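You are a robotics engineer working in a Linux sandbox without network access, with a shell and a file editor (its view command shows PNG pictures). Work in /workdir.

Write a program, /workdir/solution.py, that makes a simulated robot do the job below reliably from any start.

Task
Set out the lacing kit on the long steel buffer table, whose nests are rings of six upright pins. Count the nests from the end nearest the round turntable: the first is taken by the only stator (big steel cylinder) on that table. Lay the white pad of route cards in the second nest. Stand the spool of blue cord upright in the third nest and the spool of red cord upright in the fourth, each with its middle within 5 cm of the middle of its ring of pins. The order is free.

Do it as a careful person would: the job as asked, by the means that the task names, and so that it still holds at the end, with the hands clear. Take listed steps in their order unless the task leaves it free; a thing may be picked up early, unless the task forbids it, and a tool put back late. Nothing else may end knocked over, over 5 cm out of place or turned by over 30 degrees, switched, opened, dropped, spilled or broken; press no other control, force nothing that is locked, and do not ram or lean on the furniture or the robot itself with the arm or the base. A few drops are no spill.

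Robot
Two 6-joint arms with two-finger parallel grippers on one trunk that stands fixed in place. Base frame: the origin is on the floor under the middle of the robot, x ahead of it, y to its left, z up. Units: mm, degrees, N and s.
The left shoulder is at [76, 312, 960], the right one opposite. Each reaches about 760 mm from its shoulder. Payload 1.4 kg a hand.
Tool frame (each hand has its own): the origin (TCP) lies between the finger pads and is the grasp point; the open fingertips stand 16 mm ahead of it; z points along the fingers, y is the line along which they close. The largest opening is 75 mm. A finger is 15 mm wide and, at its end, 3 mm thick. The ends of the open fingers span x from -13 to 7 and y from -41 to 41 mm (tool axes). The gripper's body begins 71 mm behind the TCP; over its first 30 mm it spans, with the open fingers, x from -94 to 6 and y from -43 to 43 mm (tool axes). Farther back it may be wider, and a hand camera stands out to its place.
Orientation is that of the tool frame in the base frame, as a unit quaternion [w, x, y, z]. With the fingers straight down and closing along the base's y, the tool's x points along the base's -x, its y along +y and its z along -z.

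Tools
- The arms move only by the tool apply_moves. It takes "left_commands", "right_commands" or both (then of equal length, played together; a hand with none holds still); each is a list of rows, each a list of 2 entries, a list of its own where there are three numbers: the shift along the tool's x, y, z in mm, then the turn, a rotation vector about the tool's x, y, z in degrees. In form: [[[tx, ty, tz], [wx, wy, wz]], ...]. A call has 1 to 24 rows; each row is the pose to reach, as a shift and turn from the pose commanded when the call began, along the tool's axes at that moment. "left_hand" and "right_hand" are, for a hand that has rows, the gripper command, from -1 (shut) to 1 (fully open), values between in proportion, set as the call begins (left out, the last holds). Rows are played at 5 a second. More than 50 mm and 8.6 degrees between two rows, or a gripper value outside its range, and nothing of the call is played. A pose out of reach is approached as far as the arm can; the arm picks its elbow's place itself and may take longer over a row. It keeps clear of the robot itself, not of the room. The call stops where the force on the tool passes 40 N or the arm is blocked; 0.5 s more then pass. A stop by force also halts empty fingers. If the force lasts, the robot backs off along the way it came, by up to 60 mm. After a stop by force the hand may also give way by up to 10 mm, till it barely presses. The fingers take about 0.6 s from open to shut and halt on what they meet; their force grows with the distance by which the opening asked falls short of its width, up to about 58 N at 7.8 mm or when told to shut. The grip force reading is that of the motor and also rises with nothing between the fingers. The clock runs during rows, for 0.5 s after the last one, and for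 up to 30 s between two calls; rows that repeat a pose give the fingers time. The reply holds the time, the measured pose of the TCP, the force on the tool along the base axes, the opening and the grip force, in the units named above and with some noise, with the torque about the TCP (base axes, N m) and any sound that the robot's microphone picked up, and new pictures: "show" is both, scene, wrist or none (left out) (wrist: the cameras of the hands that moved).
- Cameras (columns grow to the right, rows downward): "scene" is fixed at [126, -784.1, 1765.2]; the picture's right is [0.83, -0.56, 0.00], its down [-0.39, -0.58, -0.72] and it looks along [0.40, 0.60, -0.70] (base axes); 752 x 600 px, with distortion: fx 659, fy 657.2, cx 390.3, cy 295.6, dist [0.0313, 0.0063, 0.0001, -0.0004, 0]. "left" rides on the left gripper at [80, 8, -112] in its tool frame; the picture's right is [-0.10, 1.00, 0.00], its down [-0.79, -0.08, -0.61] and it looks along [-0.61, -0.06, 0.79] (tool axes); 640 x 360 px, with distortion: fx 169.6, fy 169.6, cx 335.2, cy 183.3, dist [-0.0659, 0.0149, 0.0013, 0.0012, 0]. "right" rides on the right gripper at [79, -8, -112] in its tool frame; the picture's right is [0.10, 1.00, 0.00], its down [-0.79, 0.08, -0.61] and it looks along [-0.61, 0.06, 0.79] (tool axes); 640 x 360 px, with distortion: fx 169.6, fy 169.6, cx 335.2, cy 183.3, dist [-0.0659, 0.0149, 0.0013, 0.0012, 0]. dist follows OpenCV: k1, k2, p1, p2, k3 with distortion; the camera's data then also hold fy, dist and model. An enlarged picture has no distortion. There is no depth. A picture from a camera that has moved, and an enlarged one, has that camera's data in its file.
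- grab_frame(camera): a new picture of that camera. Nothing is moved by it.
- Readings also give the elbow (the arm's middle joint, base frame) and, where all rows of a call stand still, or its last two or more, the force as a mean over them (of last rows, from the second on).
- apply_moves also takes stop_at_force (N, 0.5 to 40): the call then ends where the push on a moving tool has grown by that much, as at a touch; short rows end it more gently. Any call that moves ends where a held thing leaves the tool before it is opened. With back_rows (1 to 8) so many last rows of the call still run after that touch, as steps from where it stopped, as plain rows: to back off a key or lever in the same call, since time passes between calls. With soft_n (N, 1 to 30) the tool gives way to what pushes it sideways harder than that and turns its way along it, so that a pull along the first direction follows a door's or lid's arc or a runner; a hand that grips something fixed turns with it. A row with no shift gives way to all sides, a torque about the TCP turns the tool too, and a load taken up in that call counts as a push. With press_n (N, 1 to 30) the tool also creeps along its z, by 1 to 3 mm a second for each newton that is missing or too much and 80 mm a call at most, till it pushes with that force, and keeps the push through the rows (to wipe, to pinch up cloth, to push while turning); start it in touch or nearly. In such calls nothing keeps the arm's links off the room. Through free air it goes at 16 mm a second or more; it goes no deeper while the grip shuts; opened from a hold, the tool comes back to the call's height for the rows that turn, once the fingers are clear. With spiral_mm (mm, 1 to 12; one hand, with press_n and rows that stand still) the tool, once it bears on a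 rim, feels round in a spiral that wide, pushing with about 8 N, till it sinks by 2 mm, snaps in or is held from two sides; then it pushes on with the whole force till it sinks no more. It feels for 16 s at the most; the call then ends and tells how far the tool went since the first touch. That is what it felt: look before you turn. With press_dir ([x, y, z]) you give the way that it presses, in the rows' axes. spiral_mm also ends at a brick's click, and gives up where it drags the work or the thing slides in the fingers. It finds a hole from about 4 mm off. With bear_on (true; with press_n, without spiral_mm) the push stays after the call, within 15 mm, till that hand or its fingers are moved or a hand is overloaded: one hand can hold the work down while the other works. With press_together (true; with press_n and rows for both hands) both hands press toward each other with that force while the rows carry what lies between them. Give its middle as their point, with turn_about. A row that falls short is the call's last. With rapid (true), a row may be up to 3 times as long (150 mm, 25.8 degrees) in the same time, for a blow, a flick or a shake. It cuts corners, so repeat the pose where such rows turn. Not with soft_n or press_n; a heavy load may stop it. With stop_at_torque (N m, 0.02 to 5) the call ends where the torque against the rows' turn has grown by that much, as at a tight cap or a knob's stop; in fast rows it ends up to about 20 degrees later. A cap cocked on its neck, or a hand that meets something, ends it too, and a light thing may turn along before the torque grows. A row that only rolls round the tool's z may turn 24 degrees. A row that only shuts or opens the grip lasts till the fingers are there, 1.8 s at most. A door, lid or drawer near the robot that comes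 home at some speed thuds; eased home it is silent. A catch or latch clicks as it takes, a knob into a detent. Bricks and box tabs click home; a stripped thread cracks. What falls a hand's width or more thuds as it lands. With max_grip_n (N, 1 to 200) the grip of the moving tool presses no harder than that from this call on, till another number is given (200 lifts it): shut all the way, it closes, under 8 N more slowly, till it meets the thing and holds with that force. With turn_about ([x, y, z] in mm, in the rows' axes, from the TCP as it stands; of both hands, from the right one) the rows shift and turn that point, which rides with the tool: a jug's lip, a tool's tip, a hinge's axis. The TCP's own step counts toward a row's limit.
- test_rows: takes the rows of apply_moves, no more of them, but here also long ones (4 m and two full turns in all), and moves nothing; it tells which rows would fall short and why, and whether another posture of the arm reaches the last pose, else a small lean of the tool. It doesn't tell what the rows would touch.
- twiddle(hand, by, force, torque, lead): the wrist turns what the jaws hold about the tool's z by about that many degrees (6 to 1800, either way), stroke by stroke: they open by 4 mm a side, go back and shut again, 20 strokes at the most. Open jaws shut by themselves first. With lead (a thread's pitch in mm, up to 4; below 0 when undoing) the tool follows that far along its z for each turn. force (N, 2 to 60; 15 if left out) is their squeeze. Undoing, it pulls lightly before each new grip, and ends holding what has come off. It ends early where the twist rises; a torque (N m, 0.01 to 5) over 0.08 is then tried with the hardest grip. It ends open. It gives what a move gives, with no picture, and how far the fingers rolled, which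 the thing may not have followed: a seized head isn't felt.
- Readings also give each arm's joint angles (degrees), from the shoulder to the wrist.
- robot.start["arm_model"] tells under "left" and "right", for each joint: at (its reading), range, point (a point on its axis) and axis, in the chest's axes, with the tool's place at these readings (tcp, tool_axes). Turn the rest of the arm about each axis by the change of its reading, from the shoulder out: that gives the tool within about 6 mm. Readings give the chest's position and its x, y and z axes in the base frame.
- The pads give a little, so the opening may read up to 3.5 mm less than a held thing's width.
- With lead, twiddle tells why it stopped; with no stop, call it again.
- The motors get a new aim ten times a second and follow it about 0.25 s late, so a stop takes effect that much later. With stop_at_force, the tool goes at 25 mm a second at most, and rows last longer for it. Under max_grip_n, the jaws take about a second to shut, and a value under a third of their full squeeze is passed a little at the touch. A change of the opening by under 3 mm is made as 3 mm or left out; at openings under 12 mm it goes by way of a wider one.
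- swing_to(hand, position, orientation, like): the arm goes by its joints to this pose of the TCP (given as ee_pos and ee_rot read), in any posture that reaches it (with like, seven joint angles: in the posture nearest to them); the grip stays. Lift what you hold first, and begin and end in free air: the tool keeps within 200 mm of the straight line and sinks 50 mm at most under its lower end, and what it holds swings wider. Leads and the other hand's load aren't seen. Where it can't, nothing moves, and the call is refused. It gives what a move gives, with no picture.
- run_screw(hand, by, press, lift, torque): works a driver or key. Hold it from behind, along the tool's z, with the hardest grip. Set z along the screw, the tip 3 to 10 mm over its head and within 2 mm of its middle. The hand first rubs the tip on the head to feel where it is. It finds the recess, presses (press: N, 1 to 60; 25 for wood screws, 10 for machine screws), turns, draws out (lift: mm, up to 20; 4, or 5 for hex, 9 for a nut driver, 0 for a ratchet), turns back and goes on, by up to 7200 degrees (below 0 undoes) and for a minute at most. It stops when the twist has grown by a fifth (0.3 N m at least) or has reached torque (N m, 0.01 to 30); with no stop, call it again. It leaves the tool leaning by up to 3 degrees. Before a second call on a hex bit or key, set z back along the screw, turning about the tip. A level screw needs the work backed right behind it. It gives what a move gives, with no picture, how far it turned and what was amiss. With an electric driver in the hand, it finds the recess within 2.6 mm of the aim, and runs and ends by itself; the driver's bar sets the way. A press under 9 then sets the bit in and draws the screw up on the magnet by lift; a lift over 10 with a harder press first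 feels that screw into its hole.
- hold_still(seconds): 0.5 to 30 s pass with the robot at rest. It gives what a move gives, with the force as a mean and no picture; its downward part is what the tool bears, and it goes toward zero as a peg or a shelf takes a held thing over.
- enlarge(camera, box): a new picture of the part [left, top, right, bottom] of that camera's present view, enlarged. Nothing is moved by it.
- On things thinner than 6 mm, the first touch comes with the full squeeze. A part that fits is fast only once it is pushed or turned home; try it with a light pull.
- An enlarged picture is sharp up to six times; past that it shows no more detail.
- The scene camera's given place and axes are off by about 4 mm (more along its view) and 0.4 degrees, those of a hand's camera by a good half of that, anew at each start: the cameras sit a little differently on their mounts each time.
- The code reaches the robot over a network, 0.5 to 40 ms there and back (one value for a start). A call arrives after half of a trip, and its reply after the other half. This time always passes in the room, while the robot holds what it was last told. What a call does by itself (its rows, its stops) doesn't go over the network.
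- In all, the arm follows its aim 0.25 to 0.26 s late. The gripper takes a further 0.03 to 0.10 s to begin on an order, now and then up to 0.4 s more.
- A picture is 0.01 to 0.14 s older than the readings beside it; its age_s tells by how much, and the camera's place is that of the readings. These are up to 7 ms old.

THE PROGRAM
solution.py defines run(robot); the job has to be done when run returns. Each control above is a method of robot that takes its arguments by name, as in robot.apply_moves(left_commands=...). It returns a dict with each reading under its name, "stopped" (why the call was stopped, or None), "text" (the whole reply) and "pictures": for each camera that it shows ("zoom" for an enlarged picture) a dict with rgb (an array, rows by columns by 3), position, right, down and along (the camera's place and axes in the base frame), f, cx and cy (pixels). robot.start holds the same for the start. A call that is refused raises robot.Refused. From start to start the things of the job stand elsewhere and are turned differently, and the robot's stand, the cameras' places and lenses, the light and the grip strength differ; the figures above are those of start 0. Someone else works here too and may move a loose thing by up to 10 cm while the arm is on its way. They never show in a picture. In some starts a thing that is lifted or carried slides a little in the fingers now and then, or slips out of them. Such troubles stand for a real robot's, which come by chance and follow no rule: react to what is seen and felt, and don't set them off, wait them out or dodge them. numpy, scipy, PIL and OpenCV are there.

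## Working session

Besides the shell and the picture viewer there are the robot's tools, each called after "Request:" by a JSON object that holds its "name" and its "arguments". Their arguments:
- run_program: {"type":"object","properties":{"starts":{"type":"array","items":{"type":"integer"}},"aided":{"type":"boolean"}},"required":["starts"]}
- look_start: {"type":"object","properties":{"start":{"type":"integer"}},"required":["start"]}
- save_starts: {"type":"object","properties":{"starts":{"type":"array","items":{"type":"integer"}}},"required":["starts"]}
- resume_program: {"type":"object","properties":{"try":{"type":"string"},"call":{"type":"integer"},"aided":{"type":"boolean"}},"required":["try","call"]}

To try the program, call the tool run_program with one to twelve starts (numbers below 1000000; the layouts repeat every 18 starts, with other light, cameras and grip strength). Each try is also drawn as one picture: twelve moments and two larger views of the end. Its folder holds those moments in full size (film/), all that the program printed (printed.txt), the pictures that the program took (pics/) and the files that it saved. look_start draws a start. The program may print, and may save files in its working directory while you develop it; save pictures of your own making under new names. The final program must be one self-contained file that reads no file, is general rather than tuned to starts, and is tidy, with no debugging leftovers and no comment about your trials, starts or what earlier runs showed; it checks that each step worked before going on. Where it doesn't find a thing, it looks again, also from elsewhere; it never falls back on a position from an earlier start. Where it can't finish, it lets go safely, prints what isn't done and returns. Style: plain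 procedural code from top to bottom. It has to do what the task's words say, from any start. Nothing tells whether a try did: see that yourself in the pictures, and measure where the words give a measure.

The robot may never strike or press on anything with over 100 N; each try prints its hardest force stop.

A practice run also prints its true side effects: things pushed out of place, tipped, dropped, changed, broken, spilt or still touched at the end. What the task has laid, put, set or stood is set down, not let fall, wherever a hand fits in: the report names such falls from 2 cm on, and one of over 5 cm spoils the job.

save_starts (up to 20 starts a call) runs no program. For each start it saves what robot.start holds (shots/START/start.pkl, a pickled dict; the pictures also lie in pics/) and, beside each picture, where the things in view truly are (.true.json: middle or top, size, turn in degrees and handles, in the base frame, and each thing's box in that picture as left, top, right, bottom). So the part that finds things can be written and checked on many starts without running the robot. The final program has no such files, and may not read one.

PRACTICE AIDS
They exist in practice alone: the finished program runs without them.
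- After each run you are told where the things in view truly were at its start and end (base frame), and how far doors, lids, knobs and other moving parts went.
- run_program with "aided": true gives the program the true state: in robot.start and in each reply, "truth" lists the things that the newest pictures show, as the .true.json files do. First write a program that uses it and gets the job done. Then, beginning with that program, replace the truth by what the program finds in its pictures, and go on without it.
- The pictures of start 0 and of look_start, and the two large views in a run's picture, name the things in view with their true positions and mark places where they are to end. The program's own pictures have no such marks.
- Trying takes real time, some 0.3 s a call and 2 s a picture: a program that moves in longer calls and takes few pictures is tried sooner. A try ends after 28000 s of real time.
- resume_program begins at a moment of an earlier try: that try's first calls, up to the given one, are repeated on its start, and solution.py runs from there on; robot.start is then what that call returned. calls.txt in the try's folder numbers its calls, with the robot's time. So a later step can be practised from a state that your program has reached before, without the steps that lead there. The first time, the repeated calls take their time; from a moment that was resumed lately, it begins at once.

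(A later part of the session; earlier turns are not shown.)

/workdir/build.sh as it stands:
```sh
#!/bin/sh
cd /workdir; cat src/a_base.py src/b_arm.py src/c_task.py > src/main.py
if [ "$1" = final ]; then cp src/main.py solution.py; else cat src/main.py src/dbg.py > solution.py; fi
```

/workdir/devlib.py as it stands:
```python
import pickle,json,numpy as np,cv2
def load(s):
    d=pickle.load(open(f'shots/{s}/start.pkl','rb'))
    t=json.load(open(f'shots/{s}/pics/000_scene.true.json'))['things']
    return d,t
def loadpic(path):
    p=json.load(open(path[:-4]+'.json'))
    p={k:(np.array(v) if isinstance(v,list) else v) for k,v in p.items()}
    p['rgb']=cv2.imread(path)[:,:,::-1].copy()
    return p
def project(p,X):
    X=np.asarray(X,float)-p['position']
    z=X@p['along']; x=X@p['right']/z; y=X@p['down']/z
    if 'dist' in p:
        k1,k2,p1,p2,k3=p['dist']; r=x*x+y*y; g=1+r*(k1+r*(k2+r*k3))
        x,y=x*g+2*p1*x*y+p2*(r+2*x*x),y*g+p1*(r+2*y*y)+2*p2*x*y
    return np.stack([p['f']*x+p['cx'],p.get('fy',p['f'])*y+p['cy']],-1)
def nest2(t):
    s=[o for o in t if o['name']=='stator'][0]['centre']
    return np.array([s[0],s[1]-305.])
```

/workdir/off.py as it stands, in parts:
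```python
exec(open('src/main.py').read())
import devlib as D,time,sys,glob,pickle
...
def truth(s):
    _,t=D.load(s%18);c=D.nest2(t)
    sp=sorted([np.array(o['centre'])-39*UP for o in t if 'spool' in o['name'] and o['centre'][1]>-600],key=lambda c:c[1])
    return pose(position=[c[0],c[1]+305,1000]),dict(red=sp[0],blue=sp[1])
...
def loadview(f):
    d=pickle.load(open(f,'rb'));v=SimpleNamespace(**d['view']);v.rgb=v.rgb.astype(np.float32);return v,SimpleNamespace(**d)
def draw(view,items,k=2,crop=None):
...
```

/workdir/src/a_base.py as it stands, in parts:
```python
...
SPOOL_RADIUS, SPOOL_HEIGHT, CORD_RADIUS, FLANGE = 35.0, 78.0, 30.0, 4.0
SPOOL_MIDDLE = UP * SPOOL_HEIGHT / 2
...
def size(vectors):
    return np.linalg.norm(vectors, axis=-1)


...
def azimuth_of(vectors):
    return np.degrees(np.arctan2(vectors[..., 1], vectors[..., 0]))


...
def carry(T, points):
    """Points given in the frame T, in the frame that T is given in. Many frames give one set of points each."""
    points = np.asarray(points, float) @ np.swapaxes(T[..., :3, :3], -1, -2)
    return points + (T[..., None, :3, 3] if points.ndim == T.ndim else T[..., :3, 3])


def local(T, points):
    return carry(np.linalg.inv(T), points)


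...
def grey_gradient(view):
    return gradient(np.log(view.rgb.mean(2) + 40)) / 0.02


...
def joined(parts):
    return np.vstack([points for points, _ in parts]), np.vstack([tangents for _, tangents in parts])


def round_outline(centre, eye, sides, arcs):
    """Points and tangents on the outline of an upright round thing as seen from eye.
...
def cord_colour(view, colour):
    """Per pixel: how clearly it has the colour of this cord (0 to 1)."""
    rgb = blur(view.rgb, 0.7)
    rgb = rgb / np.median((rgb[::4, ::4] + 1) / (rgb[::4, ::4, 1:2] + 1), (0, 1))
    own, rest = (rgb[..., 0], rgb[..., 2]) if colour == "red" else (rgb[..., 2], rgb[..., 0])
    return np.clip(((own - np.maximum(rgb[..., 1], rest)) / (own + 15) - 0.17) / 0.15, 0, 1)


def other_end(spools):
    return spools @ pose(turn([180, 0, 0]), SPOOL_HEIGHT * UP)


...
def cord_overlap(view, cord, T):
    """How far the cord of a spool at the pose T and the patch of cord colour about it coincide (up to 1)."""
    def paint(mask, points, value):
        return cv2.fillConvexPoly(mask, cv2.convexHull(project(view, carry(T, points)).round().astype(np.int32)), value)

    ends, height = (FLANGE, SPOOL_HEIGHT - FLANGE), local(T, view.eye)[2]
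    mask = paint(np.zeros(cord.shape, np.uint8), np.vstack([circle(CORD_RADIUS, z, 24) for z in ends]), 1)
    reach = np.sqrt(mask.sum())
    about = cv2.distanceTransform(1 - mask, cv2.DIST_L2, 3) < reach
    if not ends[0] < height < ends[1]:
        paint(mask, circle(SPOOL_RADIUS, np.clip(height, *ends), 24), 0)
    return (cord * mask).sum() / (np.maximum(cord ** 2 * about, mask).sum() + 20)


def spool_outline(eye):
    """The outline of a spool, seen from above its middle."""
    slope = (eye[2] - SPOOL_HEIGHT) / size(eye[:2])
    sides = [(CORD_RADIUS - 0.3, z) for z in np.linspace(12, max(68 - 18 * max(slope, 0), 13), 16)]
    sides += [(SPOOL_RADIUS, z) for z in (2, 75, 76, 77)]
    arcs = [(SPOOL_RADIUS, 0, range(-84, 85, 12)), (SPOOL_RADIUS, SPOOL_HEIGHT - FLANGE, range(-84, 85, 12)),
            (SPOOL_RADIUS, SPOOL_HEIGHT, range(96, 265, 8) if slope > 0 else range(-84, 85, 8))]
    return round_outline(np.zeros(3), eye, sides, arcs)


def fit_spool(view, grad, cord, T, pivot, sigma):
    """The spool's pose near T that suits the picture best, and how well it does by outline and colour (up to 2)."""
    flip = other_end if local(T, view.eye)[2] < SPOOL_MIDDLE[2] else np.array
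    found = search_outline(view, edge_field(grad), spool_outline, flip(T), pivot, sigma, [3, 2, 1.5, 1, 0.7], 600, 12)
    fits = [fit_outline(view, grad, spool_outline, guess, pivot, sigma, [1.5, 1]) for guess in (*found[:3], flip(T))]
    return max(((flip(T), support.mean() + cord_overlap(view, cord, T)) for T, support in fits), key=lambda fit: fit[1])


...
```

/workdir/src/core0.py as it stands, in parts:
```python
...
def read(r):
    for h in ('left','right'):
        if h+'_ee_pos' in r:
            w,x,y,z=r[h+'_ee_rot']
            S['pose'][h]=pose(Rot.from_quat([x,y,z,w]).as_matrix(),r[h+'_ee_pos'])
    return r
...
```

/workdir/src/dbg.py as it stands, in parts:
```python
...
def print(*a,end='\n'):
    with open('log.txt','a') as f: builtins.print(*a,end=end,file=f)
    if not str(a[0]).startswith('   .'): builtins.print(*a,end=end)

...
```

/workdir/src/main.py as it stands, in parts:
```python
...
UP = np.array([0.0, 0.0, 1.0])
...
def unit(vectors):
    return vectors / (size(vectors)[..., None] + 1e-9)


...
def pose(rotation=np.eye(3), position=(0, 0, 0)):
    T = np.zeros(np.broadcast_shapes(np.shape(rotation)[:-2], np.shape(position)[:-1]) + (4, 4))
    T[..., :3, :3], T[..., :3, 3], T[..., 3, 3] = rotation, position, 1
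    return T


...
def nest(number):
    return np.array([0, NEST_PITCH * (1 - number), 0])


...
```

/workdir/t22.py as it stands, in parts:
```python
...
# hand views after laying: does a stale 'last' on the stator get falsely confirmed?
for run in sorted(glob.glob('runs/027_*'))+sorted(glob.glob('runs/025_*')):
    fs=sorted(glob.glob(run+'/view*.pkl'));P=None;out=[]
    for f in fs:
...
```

```bash
cd /workdir; for s in 5 9 10 15 3; do echo "== $s"; grep -v "follow\|plan_route\|find pad\|takes\|move_spool\|text" runs/028_start$s/log.txt | sed 's/ *\. hand_view.*w / w /' | awk '/view[0-9]/{v=$2;next} {print v, $0; v=""}' | cut -c1-130 | awk '{k=substr($0,1,22); if($0 ~ /find (red|blue)/ && $0 !~ /view/ && (c[$3 $(NF-5)]++>1)) next; print}' | sed -n '6,200p' | grep -v "isn't where" | awk '/plan_spool/{k=$3 $7; if(p[k]++>0)next} {print}' | head -48; done
```

```text
== 5
view002    . find red [ 489.7 -224.   997.3] tilt 0 yaw 0 rel [-48.4 -27.3  -2.7]
view003    . find red [ 490.  -224.   997.5] tilt 0 yaw 0 rel [-48.2 -27.3  -2.5]
view004    . find red [ 489.4 -224.6  998.3] tilt 0 yaw -0 rel [-48.8 -27.8  -1.7]
    . take_hold True w 67.3 f 18.4 at [ 491.2 -223.5 1059.2] inhand [45.2  0.2 40.7]
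    . stand_spool at call 17
    . DROPPED red at [ 517.8 -360.7 1161.2] w 63.3
 The red spool has slipped out of the right hand
    . find red [ 602.3 -316.5 1034.5] tilt 90 yaw 172 rel [  64.8 -119.    34.5]
    . find blue [489.2  91.2 999.3] tilt 0 yaw 0 rel [-51.1 -17.   -0.7]
    . plan_spool right merit 16.1 take p 42 seat [-2. -4.] toolpitch 48 az -7 -> [ 536.2 -502.1] p 44 seat [-10. -12.] toolpitch 4
view005    . find red [ 520.5 -304.3 1033.1] tilt 90 yaw -7 rel [ -17.1 -107.4   33.1]
view006    . find red None rel None
    . find red [ 602.3 -315.5 1033.5] tilt 90 yaw 172 rel [  64.8 -117.9   33.5]
view007    . find red [ 598.  -313.9 1033.3] tilt 90 yaw 173 rel [  60.5 -116.4   33.3]
view008    . find red None rel None
view009    . find red [ 598.5 -314.5 1032.7] tilt 90 yaw 173 rel [  61.  -117.    32.7]
view010    . find red None rel None
    . find blue [489.1  91.8 999. ] tilt 0 yaw 0 rel [-51.2 -16.4  -1. ]
view011    . find red [ 597.6 -314.1 1033.4] tilt 90 yaw 173 rel [  60.1 -116.6   33.4]
view012    . find red None rel None
    . find blue [489.1  91.7 999. ] tilt 0 yaw 0 rel [-51.2 -16.5  -1. ]
view013    . find red [ 521.2 -304.4 1033. ] tilt 90 yaw -7 rel [ -16.4 -107.4   33. ]
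view014    . find red None rel None
    . find red [ 602.6 -316.8 1034.8] tilt 90 yaw 173 rel [  65.1 -119.3   34.8]
view015    . find red [ 598.1 -314.1 1033.3] tilt 90 yaw 173 rel [  60.6 -116.6   33.3]
view016    . find red [ 606.9 -315.2 1032.2] tilt 90 yaw 173 rel [  69.4 -117.6   32.2]
view017    . find red [ 604.8 -314.8 1032.7] tilt 90 yaw 173 rel [  67.3 -117.3   32.7]
    . take_hold True w 68.5 f 5.9 at [ 530.5 -306.9 1031. ] inhand [-56.3   1.5  49.3]
    . stand_spool at call 85
view018    . check_spool True flange [-1.3 -0.5 -0.2] [ 571.6 -529.2 1096.1] tilt 42 yaw 148
view019    . check_spool True flange [-3.2  0.1  2. ] [ 542.9 -508.9 1031.9] tilt 33 yaw 150
    . lower_onto_table True [ 1.4 -0.7 -2.8]
view020    . find red [ 539.5 -530.5  998.9] tilt 0 yaw 0 rel [  3.4 -28.4  -1.1]
    . find red [ 538.9 -530.1  998.5] tilt 0 yaw 0 rel [  2.9 -28.   -1.5]
view021    . find blue [489.8  92.1 997.6] tilt 0 yaw -0 rel [-50.5 -16.1  -2.4]
view022    . find blue [490.8  92.4 997.8] tilt 0 yaw 0 rel [-49.5 -15.8  -2.2]
view023    . find blue [493.8  93.6 998.5] tilt 0 yaw -0 rel [-46.5 -14.6  -1.5]
    . take_hold True w 67.0 f 18.2 at [ 497.8   95.5 1058.4] inhand [54.4 -0.  24.7]
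 The right arm stopped: stopped in row 9 (right hand): the held thing left the tool; the commanded pose is now the measured one
    . stand_spool at call 115
    . DROPPED blue at [ 501.6   97.1 1134.4] w 63.3
 The blue spool has slipped out of the right hand
    . find red [ 539.  -530.2  998.7] tilt 0 yaw -0 rel [  2.9 -28.1  -1.3]
view024    . find blue [520.3 141.2 997.6] tilt 0 yaw -0 rel [-20.3  33.2  -2.4]
view025    . find blue [521.1 141.4 998. ] tilt 0 yaw -0 rel [-19.5  33.4  -2. ]
view026    . find blue [520.9 141.4 997.9] tilt 0 yaw 0 rel [-19.7  33.3  -2.1]
    . take_hold True w 68.1 f 20.3 at [ 522.8  142.9 1065.6] inhand [63.7 -0.2 26.8]
    . stand_spool at call 139
== 9
view002    . find red [ 517.4 -217.3  997.6] tilt 0 yaw -0 rel [ 40.3 -28.6  -2.4]
view003    . find red [ 517.4 -217.6  997.5] tilt 0 yaw -0 rel [ 40.3 -29.   -2.5]
view004    . find red [ 516.7 -217.2  998. ] tilt 0 yaw 0 rel [ 39.6 -28.6  -2. ]
    . take_hold True w 67.9 f 15.6 at [ 517.7 -217.  1059.6] inhand [40.7 -0.1 46.3]
    . stand_spool at call 14
    . DROPPED red at [ 516.8 -251.  1163.1] w 63.4
 The red spool has slipped out of the right hand
    . find red [ 580.1 -222.5  999. ] tilt 0 yaw -0 rel [103.  -33.9  -1. ]
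    . find blue [438.8 139.8 999.6] tilt 0 yaw 0 rel [-37.6  23.6  -0.4]
    . plan_spool right merit 17.6 take p 32 seat [-10. -12.] toolpitch 32 az 44 -> [ 477.6 -493.7] p 32 seat [-10. -12.] toolpitch
view005    . find red [ 581.9 -221.1  997.2] tilt 0 yaw -0 rel [104.8 -32.6  -2.8]
view006    . find red [ 581.9 -221.8  997.4] tilt 0 yaw -0 rel [104.8 -33.3  -2.6]
view007    . find red [ 583.5 -219.7  997.9] tilt 0 yaw 0 rel [106.5 -31.2  -2.1]
    . take_hold True w 67.2 f 16.0 at [ 587.4 -218.  1058.9] inhand [54.3  0.7 28.5]
    . stand_spool at call 38
view008    . check_spool True flange [ -8.3   1.5 -13.7] [ 474.7 -489.7 1081.9] tilt 9 yaw -76
view009    . check_spool True flange [ -8.2   0.7 -14.6] [ 478.6 -492.  1023.9] tilt 2 yaw -75
    . lower_onto_table True [1.5 0.  0. ]
view010    . find red [ 479.6 -493.5  997.6] tilt 0 yaw -0 rel [ 2.   0.2 -2.4]
    . find red [ 476.7 -495.3 1000.2] tilt 0 yaw 0 rel [-0.9 -1.5  0.2]
view011    . find blue [443.4 142.9 997.4] tilt 0 yaw -0 rel [-33.   26.7  -2.6]
view012    . find blue [443.2 142.7 998.3] tilt 0 yaw 0 rel [-33.2  26.5  -1.7]
view013    . find blue [445.8 144.6 998.4] tilt 0 yaw -0 rel [-30.6  28.4  -1.6]
    . take_hold True w 67.0 f 16.1 at [ 450.1  148.9 1061.7] inhand [57.4 -1.8 28.3]
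 The right arm stopped: stopped in row 8 (right hand): the held thing left the tool; the commanded pose is now the measured one
 The blue spool has slipped out of the right hand
    . find red [ 477.5 -493.5 1000. ] tilt 0 yaw 0 rel [-0.2  0.3 -0. ]
    . plan_spool left merit 14.4 take p 44 seat [-10. -12.] toolpitch 44 az -31 -> [436.4 110.9] p 44 seat [-10. -12.] toolpitch 4
view014    . find blue [453.4 167.2 997.8] tilt 0 yaw -0 rel [-22.9  50.9  -2.2]
view015    . find blue [453.3 167.1 997.2] tilt 0 yaw -0 rel [-23.   50.9  -2.8]
view016    . find blue [453.1 167.2 997.8] tilt 0 yaw 0 rel [-23.3  51.   -2.2]
view017    . find blue [456.  165.5 997.1] tilt 0 yaw -0 rel [-20.3  49.3  -2.9]
    . take_hold True w 67.7 f 16.1 at [ 454.8  165.6 1064.9] inhand [46.6  0.5 48.1]
    . stand_spool at call 78
    . DROPPED blue at [ 444.6  120.9 1165.7] w 63.4
 The blue spool has slipped out of the left hand
view018    . find blue [ 449.5  112.5 1032.5] tilt 90 yaw 153 rel [-26.9  -3.7  32.5]
view019    . find blue None rel None
view020    . find blue [ 452.1  110.7 1031.3] tilt 90 yaw 153 rel [-24.3  -5.6  31.3]
view021    . find blue None rel None
view022    . find blue [ 449.1  110.3 1034.9] tilt 90 yaw 150 rel [-27.3  -6.   34.9]
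view023    . find blue [ 453.9  109.9 1032. ] tilt 90 yaw 153 rel [-22.5  -6.4  32. ]
view024    . find blue None rel None
view025    . find blue [ 450.6  111.7 1032.1] tilt 90 yaw 153 rel [-25.9  -4.5  32.1]
view026    . find blue None rel None
view027    . find blue [ 449.9  112.4 1032.4] tilt 90 yaw 154 rel [-26.5  -3.8  32.4]
view028    . find blue None rel None
view029    . find blue [ 452.8  108.5 1033.9] tilt 90 yaw 151 rel [-23.6  -7.7  33.9]
== 10
view002    . find red [ 532.  -220.6  997.6] tilt 0 yaw 0 rel [ -1.2 -14.4  -2.4]
view003    . find red [ 567.9 -286.2  997.9] tilt 0 yaw 0 rel [ 34.4 -80.1  -2.1]
    . plan_spool right merit 23.8 take p 48 seat [-10. -12.] toolpitch 48 az 14 -> [ 534.4 -511.2] p 48 seat [-10. -12.] toolpitch
view004    . find red [ 567.3 -285.2  997. ] tilt 0 yaw -0 rel [ 33.8 -79.1  -3. ]
view005    . find red [ 566.7 -285.8  997.7] tilt 0 yaw -0 rel [ 33.2 -79.7  -2.3]
view006    . find red [ 566.  -285.9  998.3] tilt 0 yaw -0 rel [ 32.5 -79.8  -1.7]
    . take_hold True w 67.6 f 18.3 at [ 567.1 -285.6 1059.4] inhand [39.2  0.  45.2]
    . stand_spool at call 24
    . DROPPED red at [ 545.1 -455.6 1166.2] w 62.9
 The red spool has slipped out of the right hand
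    . find red [ 537.9 -410.4 1033.8] tilt 90 yaw 126 rel [  3.9 100.7  33.8]
    . find blue [ 472.4  149.5 1000.2] tilt 0 yaw 0 rel [-59.4  51.    0.2]
view007    . find red [ 536.8 -410.5 1033.1] tilt 90 yaw 126 rel [  2.8 100.7  33.1]
view008    . find red None rel None
    . find red [ 538.  -410.8 1033.5] tilt 90 yaw 126 rel [  4.1 100.4  33.5]
    . find blue [472.2 148.6 999. ] tilt 0 yaw -0 rel [-59.5  50.   -1. ]
view009    . find red [ 540.6 -416.2 1032.1] tilt 90 yaw 125 rel [ 6.6 95.  32.1]
view010    . find red None rel None
view011    . find red [ 537.2 -411.5 1032.8] tilt 90 yaw 125 rel [ 3.3 99.7 32.8]
view012    . find red None rel None
    . find blue [ 472.4  149.4 1000. ] tilt 0 yaw -0 rel [-59.4  50.8  -0. ]
view013    . find red [ 540.1 -415.3 1033.2] tilt 90 yaw 125 rel [ 6.1 95.9 33.2]
view014    . find red None rel None
view015    . find red [ 540.6 -416.6 1032.2] tilt 90 yaw 125 rel [ 6.6 94.6 32.2]
view016    . find red None rel None
view017    . find red [ 539.7 -415.6 1033. ] tilt 90 yaw 122 rel [ 5.7 95.6 33. ]
view018    . find red None rel None
view019    . find red [ 543.7 -416.5 1033.4] tilt 90 yaw 132 rel [ 9.7 94.6 33.4]
view020    . find red None rel None
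view021    . find red [ 539.9 -416.  1032.7] tilt 90 yaw 124 rel [ 5.9 95.2 32.7]
view022    . find red None rel None
view023    . find blue [473.2 148.3 997.8] tilt 0 yaw -0 rel [-58.5  49.7  -2.2]
view024    . find blue [472.4 148.5 998.2] tilt 0 yaw -0 rel [-59.4  49.9  -1.8]
view025    . find blue [477.1 151.9 998.3] tilt 0 yaw 0 rel [-54.7  53.3  -1.7]
    . take_hold True w 67.9 f 18.8 at [ 477.1  153.1 1064.8] inhand [59.  -0.4 30. ]
    . stand_spool at call 129
    . DROPPED blue at [ 491.4   76.2 1160.7] w 62.9
 The blue spool has slipped out of the right hand
    . find blue [ 585.2   54.8 1035. ] tilt 90 yaw 130 rel [ 53.1 -44.2  35. ]
    . plan_spool left merit 2.8 take p 50 seat [-7. -4.] toolpitch 40 az -45 -> [492.  92.] p 32 seat [-10. -12.] toolpitch 32 az 
view026    . find blue [ 593.4   49.4 1031. ] tilt 90 yaw 131 rel [ 61.3 -49.7  31. ]
view027    . find blue [ 592.3   47.9 1030.7] tilt 90 yaw 131 rel [ 60.2 -51.1  30.7]
view028    . find blue [ 592.    48.4 1032.2] tilt 90 yaw 131 rel [ 59.9 -50.7  32.2]
view029    . find blue [ 592.    47.6 1031.7] tilt 90 yaw 131 rel [ 59.9 -51.4  31.7]
    . take_hold True w 68.7 f 6.9 at [ 540.   108.5 1029.8] inhand [-66.9  -0.4  45.6]
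    . stand_spool at call 158
view030    . check_spool True flange [-5.4 -0.9 -0.7] [ 555.2 -241.2 1087.6] tilt 50 yaw 127
view031    . check_spool True flange [-7.8 -2.5 -0.4] [ 513.6 -186.7 1020.5] tilt 37 yaw 147
== 15
view002    . find red [ 489.5 -245.7  998. ] tilt 0 yaw 0 rel [18.3 -6.6 -2. ]
view003    . find red [ 489.5 -245.7  998. ] tilt 0 yaw 0 rel [18.3 -6.5 -2. ]
view004    . find red [ 489.8 -245.4  997.7] tilt 0 yaw 0 rel [18.6 -6.2 -2.3]
    . take_hold True w 68.0 f 17.0 at [ 490.1 -244.9 1058.5] inhand [41.5  0.8 46.7]
    . stand_spool at call 19
    . DROPPED red at [ 492.9 -245.8 1144.5] w 63.4
 The red spool has slipped out of the right hand
    . find red [ 622.4 -377.7  999.3] tilt 0 yaw 0 rel [ 150.9 -138.8   -0.7]
    . find blue [ 432.    81.5 1000. ] tilt 0 yaw 0 rel [-38.4  15.8  -0. ]
    . plan_spool None
 There is no way to move the red spool
    . find red [ 622.3 -377.9  999.6] tilt 0 yaw -0 rel [ 150.7 -139.1   -0.4]
    . find blue [ 432.1   81.  1000.1] tilt 0 yaw 0 rel [-38.3  15.3   0.1]
 There is no way to move the red spool
    . find red [ 622.  -378.3 1000.2] tilt 0 yaw 0 rel [ 150.5 -139.5    0.2]
    . plan_spool right merit 22.7 take p 40 seat [-10. -12.] toolpitch 40 az 34 -> [ 471.2 -239.2] p 40 seat [-10. -12.] toolpitch
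view005    . find blue [433.1  81.9 997.9] tilt 0 yaw 0 rel [-37.3  16.1  -2.1]
view006    . find blue [433.1  82.1 998.2] tilt 0 yaw 0 rel [-37.3  16.4  -1.8]
view007    . find blue [432.8  81.9 998.3] tilt 0 yaw 0 rel [-37.7  16.2  -1.7]
    . take_hold True w 68.0 f 17.0 at [ 435.9   84.6 1061.4] inhand [47.2 -0.2 38.1]
    . stand_spool at call 42
    . DROPPED blue at [ 439.2   86.2 1156. ] w 61.6
 The blue spool has slipped out of the right hand
    . find red [ 621.9 -378.3 1000.1] tilt 0 yaw -0 rel [ 150.4 -139.5    0.1]
view008    . find blue [ 485.8   71.2 1030.5] tilt 90 yaw 59 rel [15.4  5.4 30.5]
view009    . find blue None rel None
    . find red [ 622.5 -377.8 1000. ] tilt 0 yaw -0 rel [ 150.9 -139.    -0. ]
view010    . find blue [ 485.7   71.1 1030.8] tilt 90 yaw 59 rel [15.3  5.3 30.8]
view011    . find blue None rel None
    . find blue [ 482.4   67.6 1035. ] tilt 90 yaw 59 rel [12.   1.8 35. ]
view012    . find blue [ 485.6   71.  1030.9] tilt 90 yaw 59 rel [15.2  5.2 30.9]
view013    . find blue None rel None
view014    . find blue [ 485.6   70.8 1030.8] tilt 90 yaw 59 rel [15.1  5.  30.8]
view015    . find blue None rel None
view016    . find blue [ 485.7   71.2 1030.7] tilt 90 yaw 59 rel [15.3  5.3 30.7]
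view017    . find blue None rel None
    . find red [ 622.3 -377.7 1000. ] tilt 0 yaw -0 rel [ 150.7 -138.9    0. ]
view018    . find blue [ 485.7   71.  1030.9] tilt 90 yaw 59 rel [15.2  5.2 30.9]
view019    . find blue None rel None
view020    . find blue [ 485.1   70.9 1031.2] tilt 90 yaw 59 rel [14.7  5.  31.2]
view021    . find blue None rel None
view022    . find blue [ 485.6   71.4 1030.5] tilt 90 yaw 59 rel [15.1  5.5 30.5]
view023    . find blue None rel None
    . move_pad at call 128
 The pad's nest isn't free
    . move_pad at call 129
 The pad's nest isn't free
    . move_pad at call 130
== 3
view002    . find red [ 542.8 -207.2  997.5] tilt 0 yaw 0 rel [ 13.9 -23.1  -2.5]
view003    . find red [ 543.  -207.4  997.7] tilt 0 yaw 0 rel [ 14.1 -23.2  -2.3]
view004    . find red [ 542.7 -207.5  998.1] tilt 0 yaw 0 rel [ 13.8 -23.4  -1.9]
    . take_hold True w 68.1 f 17.0 at [ 542.5 -206.7 1059.2] inhand [41.9 -1.8 42.8]
    . stand_spool at call 18
    . DROPPED red at [ 538.6 -383.  1160.7] w 61.8
 The red spool has slipped out of the right hand
    . find red None rel None
    . find blue [ 557.6   90.4 1000. ] tilt 0 yaw 0 rel [ 29.5 -30.5  -0. ]
view005    . find red None rel None
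view006    . find red None rel None
view007    . find red None rel None
 The red spool is nowhere to be seen
    . find red None rel None
view008    . find red None rel None
view009    . find red None rel None
view010    . find red None rel None
 The red spool is nowhere to be seen
    . plan_spool None
 There is no way to move the blue spool
 There is no way to move the blue spool
 There is no way to move the blue spool
    . move_pad at call 46
 The pad's nest isn't free
    . move_pad at call 47
 The pad's nest isn't free
    . move_pad at call 48
 The pad's nest isn't free
 Not done: the red spool isn't in nest 4
 Not done: the blue spool isn't in nest 3
 Not done: the pad isn't in nest 2
```

```bash
cd /workdir; export OMP_NUM_THREADS=1; python - <<'E'
p='src/a_base.py';s=open(p).read()
old=s[s.index('def spool_outline('):s.index('def fit_spool(')]
new='''def spool_outline(eye):
    """The outline of a spool, seen from above its middle, less what its top flange hides."""
    above, away = eye[2] - SPOOL_HEIGHT, max(size(eye[:2]), SPOOL_RADIUS)
    around = np.arange(-174, 180, 12)
    near = np.cos(np.radians(around)) > SPOOL_RADIUS / away
    sides = [(CORD_RADIUS - 0.3, z) for z in np.linspace(12, 68, 16)] + [(SPOOL_RADIUS, 2)]
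    points, tangents = round_outline(np.zeros(3), eye, sides, [(SPOOL_RADIUS, 0, around[near])])
    at_flange = points + (eye - points) * (SPOOL_HEIGHT - FLANGE - points[:, 2:]) / max(above + FLANGE, 1e-3)
    at_flange = points + (eye - points) * (SPOOL_HEIGHT - FLANGE - points[:, 2:]) / (eye[2] - points[:, 2:])
    shown = (above < 0) | (size(at_flange[:, :2]) > SPOOL_RADIUS + 2)
    arcs = [(SPOOL_RADIUS, SPOOL_HEIGHT - FLANGE, around[near]),
            (SPOOL_RADIUS, SPOOL_HEIGHT, np.r_[around[~near], around[~near] + 6] if above > 0 else around[near])]
    flange = round_outline(np.zeros(3), eye, [(SPOOL_RADIUS, z) for z in (75, 76, 77)] * int(near.sum() > 8), arcs)
    return joined([(points[shown], tangents[shown]), flange])


'''.replace('''    at_flange = points + (eye - points) * (SPOOL_HEIGHT - FLANGE - points[:, 2:]) / max(above + FLANGE, 1e-3)
''','')
s=s.replace(old,new)
s=s.replace("return (cord * mask).sum() / (np.maximum(cord ** 2 * about, mask).sum() + 20)","return ((cord * mask).sum() + 0.002 * reach ** 2) / (np.maximum(cord ** 2 * about, mask).sum() + 0.004 * reach ** 2 + 20)")
open(p,'w').write(s)
E
./build.sh; cat > t25.py <<'E'
exec(open('off.py').read())
ims=[]
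for a in sys.argv[1:]:
    r,n,col=a.split(':');v,d=loadview(f'runs/{r}/view{int(n):03d}.pkl');L=d.things[col]
    g=grey_gradient(v);c=cord_colour(v,col)
    T,s=fit_spool(v,g,c,L,carry(L,SPOOL_MIDDLE),[5,5,2,0.01,0.01,8]);print(a,carry(L,SPOOL_MIDDLE),carry(T,SPOOL_MIDDLE),azimuth_of(L[:3,2]).round(),azimuth_of(T[:3,2]).round(),round(s,2),round(cord_overlap(v,c,T),2))
    F=other_end(T) if local(T,v.eye)[2]<39 else T
    ims.append(draw(v,[(F,spool_outline,(0,255,0))],2,(carry(T,SPOOL_MIDDLE),160,160)))
while len(ims)%4: ims.append(ims[0]*0)
cv2.imwrite('pics/a.png',np.vstack([np.hstack(ims[i:i+4]) for i in range(0,len(ims),4)]))
E
python t25.py 028_start5:5:red 028_start5:6:red 028_start5:17:red 028_start9:18:blue 028_start9:19:blue 028_start10:7:red 028_start10:8:red 028_start15:8:blue 028_start15:9:blue 028_start1:17:blue 028_start1:18:blue 028_start10:28:blue
```

```text
028_start5:5:red [ 563.6 -311.3 1034.5] [ 561.  -309.7 1031.8] 172.0 173.0 1.48 0.82
028_start5:6:red [ 559.2 -309.3 1033.1] [ 569.1 -310.4 1031.1] 173.0 173.0 1.48 0.69
028_start5:17:red [ 568.2 -310.3 1032.2] [ 567.4 -310.4 1031.8] 173.0 173.0 1.31 0.54
028_start9:18:blue [ 418.3  129.2 1033.6] [ 417.7  128.9 1033.1] 153.0 151.0 1.26 0.88
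028_start9:19:blue [ 414.7  130.  1032.5] [ 419.8  127.4 1031. ] -27.0 -27.0 1.44 0.75
028_start10:7:red [ 515.1 -378.7 1033.8] [ 514.7 -379.1 1033. ] 126.0 126.0 1.36 0.81
028_start10:8:red [ 514.1 -378.8 1033.1] [ 519.6 -385.5 1031.7] 126.0 125.0 0.82 0.3
028_start15:8:blue [ 502.4  101.6 1034.4] [ 506.9  105.8 1029.3] 59.0 59.0 1.59 0.8
028_start15:9:blue [ 505.9  104.7 1030.6] [ 506.1  105.  1031.3] -121.0 -121.0 1.42 0.6
028_start1:17:blue [ 452.7  142.9 1034.7] [ 454.2  141.7 1031.3] -30.0 -32.0 1.49 0.78
028_start1:18:blue [ 454.1  141.8 1031.5] [ 453.7  141.8 1033.1] -32.0 -32.0 1.42 0.74
028_start10:28:blue [ 566.5   77.2 1030.7] [ 567.9   75.8 1030.2] 131.0 131.0 1.45 0.7
```

View /workdir/pics/a.png

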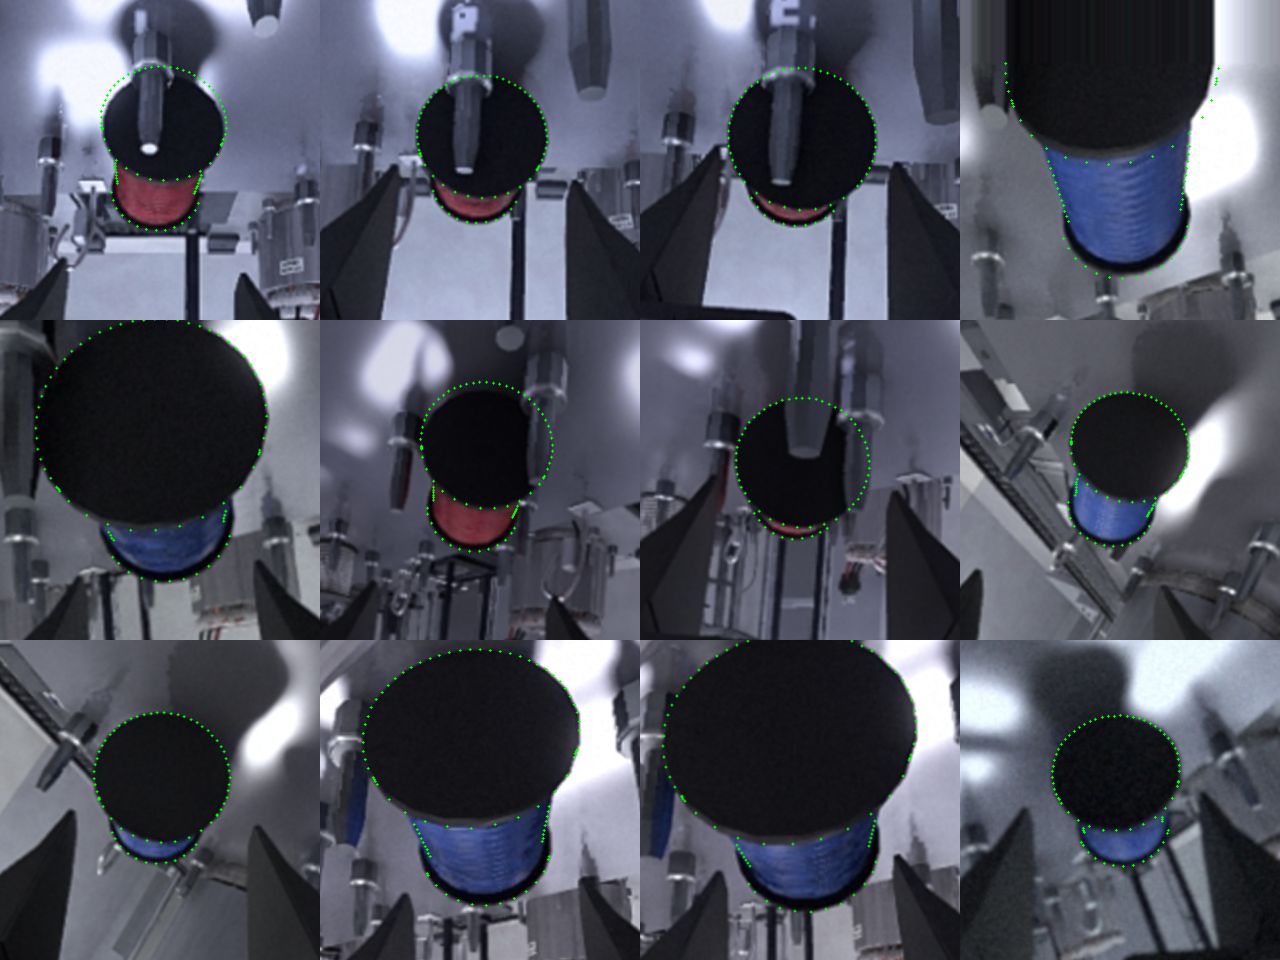

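```bash
cd /workdir; export OMP_NUM_THREADS=1; cat > t26.py <<'E'
exec(open('off.py').read())
import re
src=open('src/main.py').read();f0=src[src.index('def spool_outline('):src.index('def fit_spool(')]
data=[]
for run in sorted(glob.glob('runs/027_*'))+sorted(glob.glob('runs/025_*'))[:6]:
    s=int(run.split('start')[1]);tab,tr=truth(s)
    for f in sorted(glob.glob(run+'/view*.pkl'))[:5]:
        v,d=loadview(f)
        if d.load or d.hand!='right':continue
        t=tr['red']+carry(d.table,nest(3))-carry(tab,nest(3))
        if size((d.things['red'][:3,3]-t)[:2])<10 and size(v.eye-t)<230: data.append((v,t,grey_gradient(v),cord_colour(v,'red')))
print(len(data))
for dr,dz,dc in ((0,0,0.3),(0.7,0,0.3),(0.7,0.7,0.3),(0.7,0.7,1),(1.2,1,1),(0,2,0.3)):
    exec(f0.replace('SPOOL_RADIUS',f'(SPOOL_RADIUS-{dr})').replace('CORD_RADIUS - 0.3',f'CORD_RADIUS-{dc}').replace('(SPOOL_RADIUS-%s), SPOOL_HEIGHT,'%dr,'(SPOOL_RADIUS-%s), SPOOL_HEIGHT-%s,'%(dr,dz)))
    E=[]
    for v,t,g,c in data:
        T,s=fit_spool(v,g,c,pose(position=t),t,[5,5,3,.01,.01,.01]);a=unit((t-v.eye)*[1,1,0]);e=T[:3,3]-t
        E.append([e@a,e@np.cross(UP,a),e[2],100*s])
    print(dr,dz,dc,np.median(E,0),np.std(E,0),flush=True)
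E
python t26.py
```

```text
23
0 0 0.3 [  2.8   0.2  -2.3 152.9] [ 1.5  3.8  1.1 27.5]
0.7 0 0.3 [  1.4   0.1  -1.9 151.3] [ 1.8  3.8  2.7 26.6]
0.7 0.7 0.3 [  0.4   0.1  -1.3 151.8] [ 1.5  3.8  1.  27.5]
0.7 0.7 1 [ -0.1   0.2  -1.1 154.1] [ 0.9  3.7  1.1 27.5]
1.2 1 1 [ -1.3   0.1  -0.6 152.1] [ 0.9  3.7  1.1 27.4]
0 2 0.3 [  1.2   0.1  -0.5 149.8] [ 1.5  3.8  1.  27.2]
```

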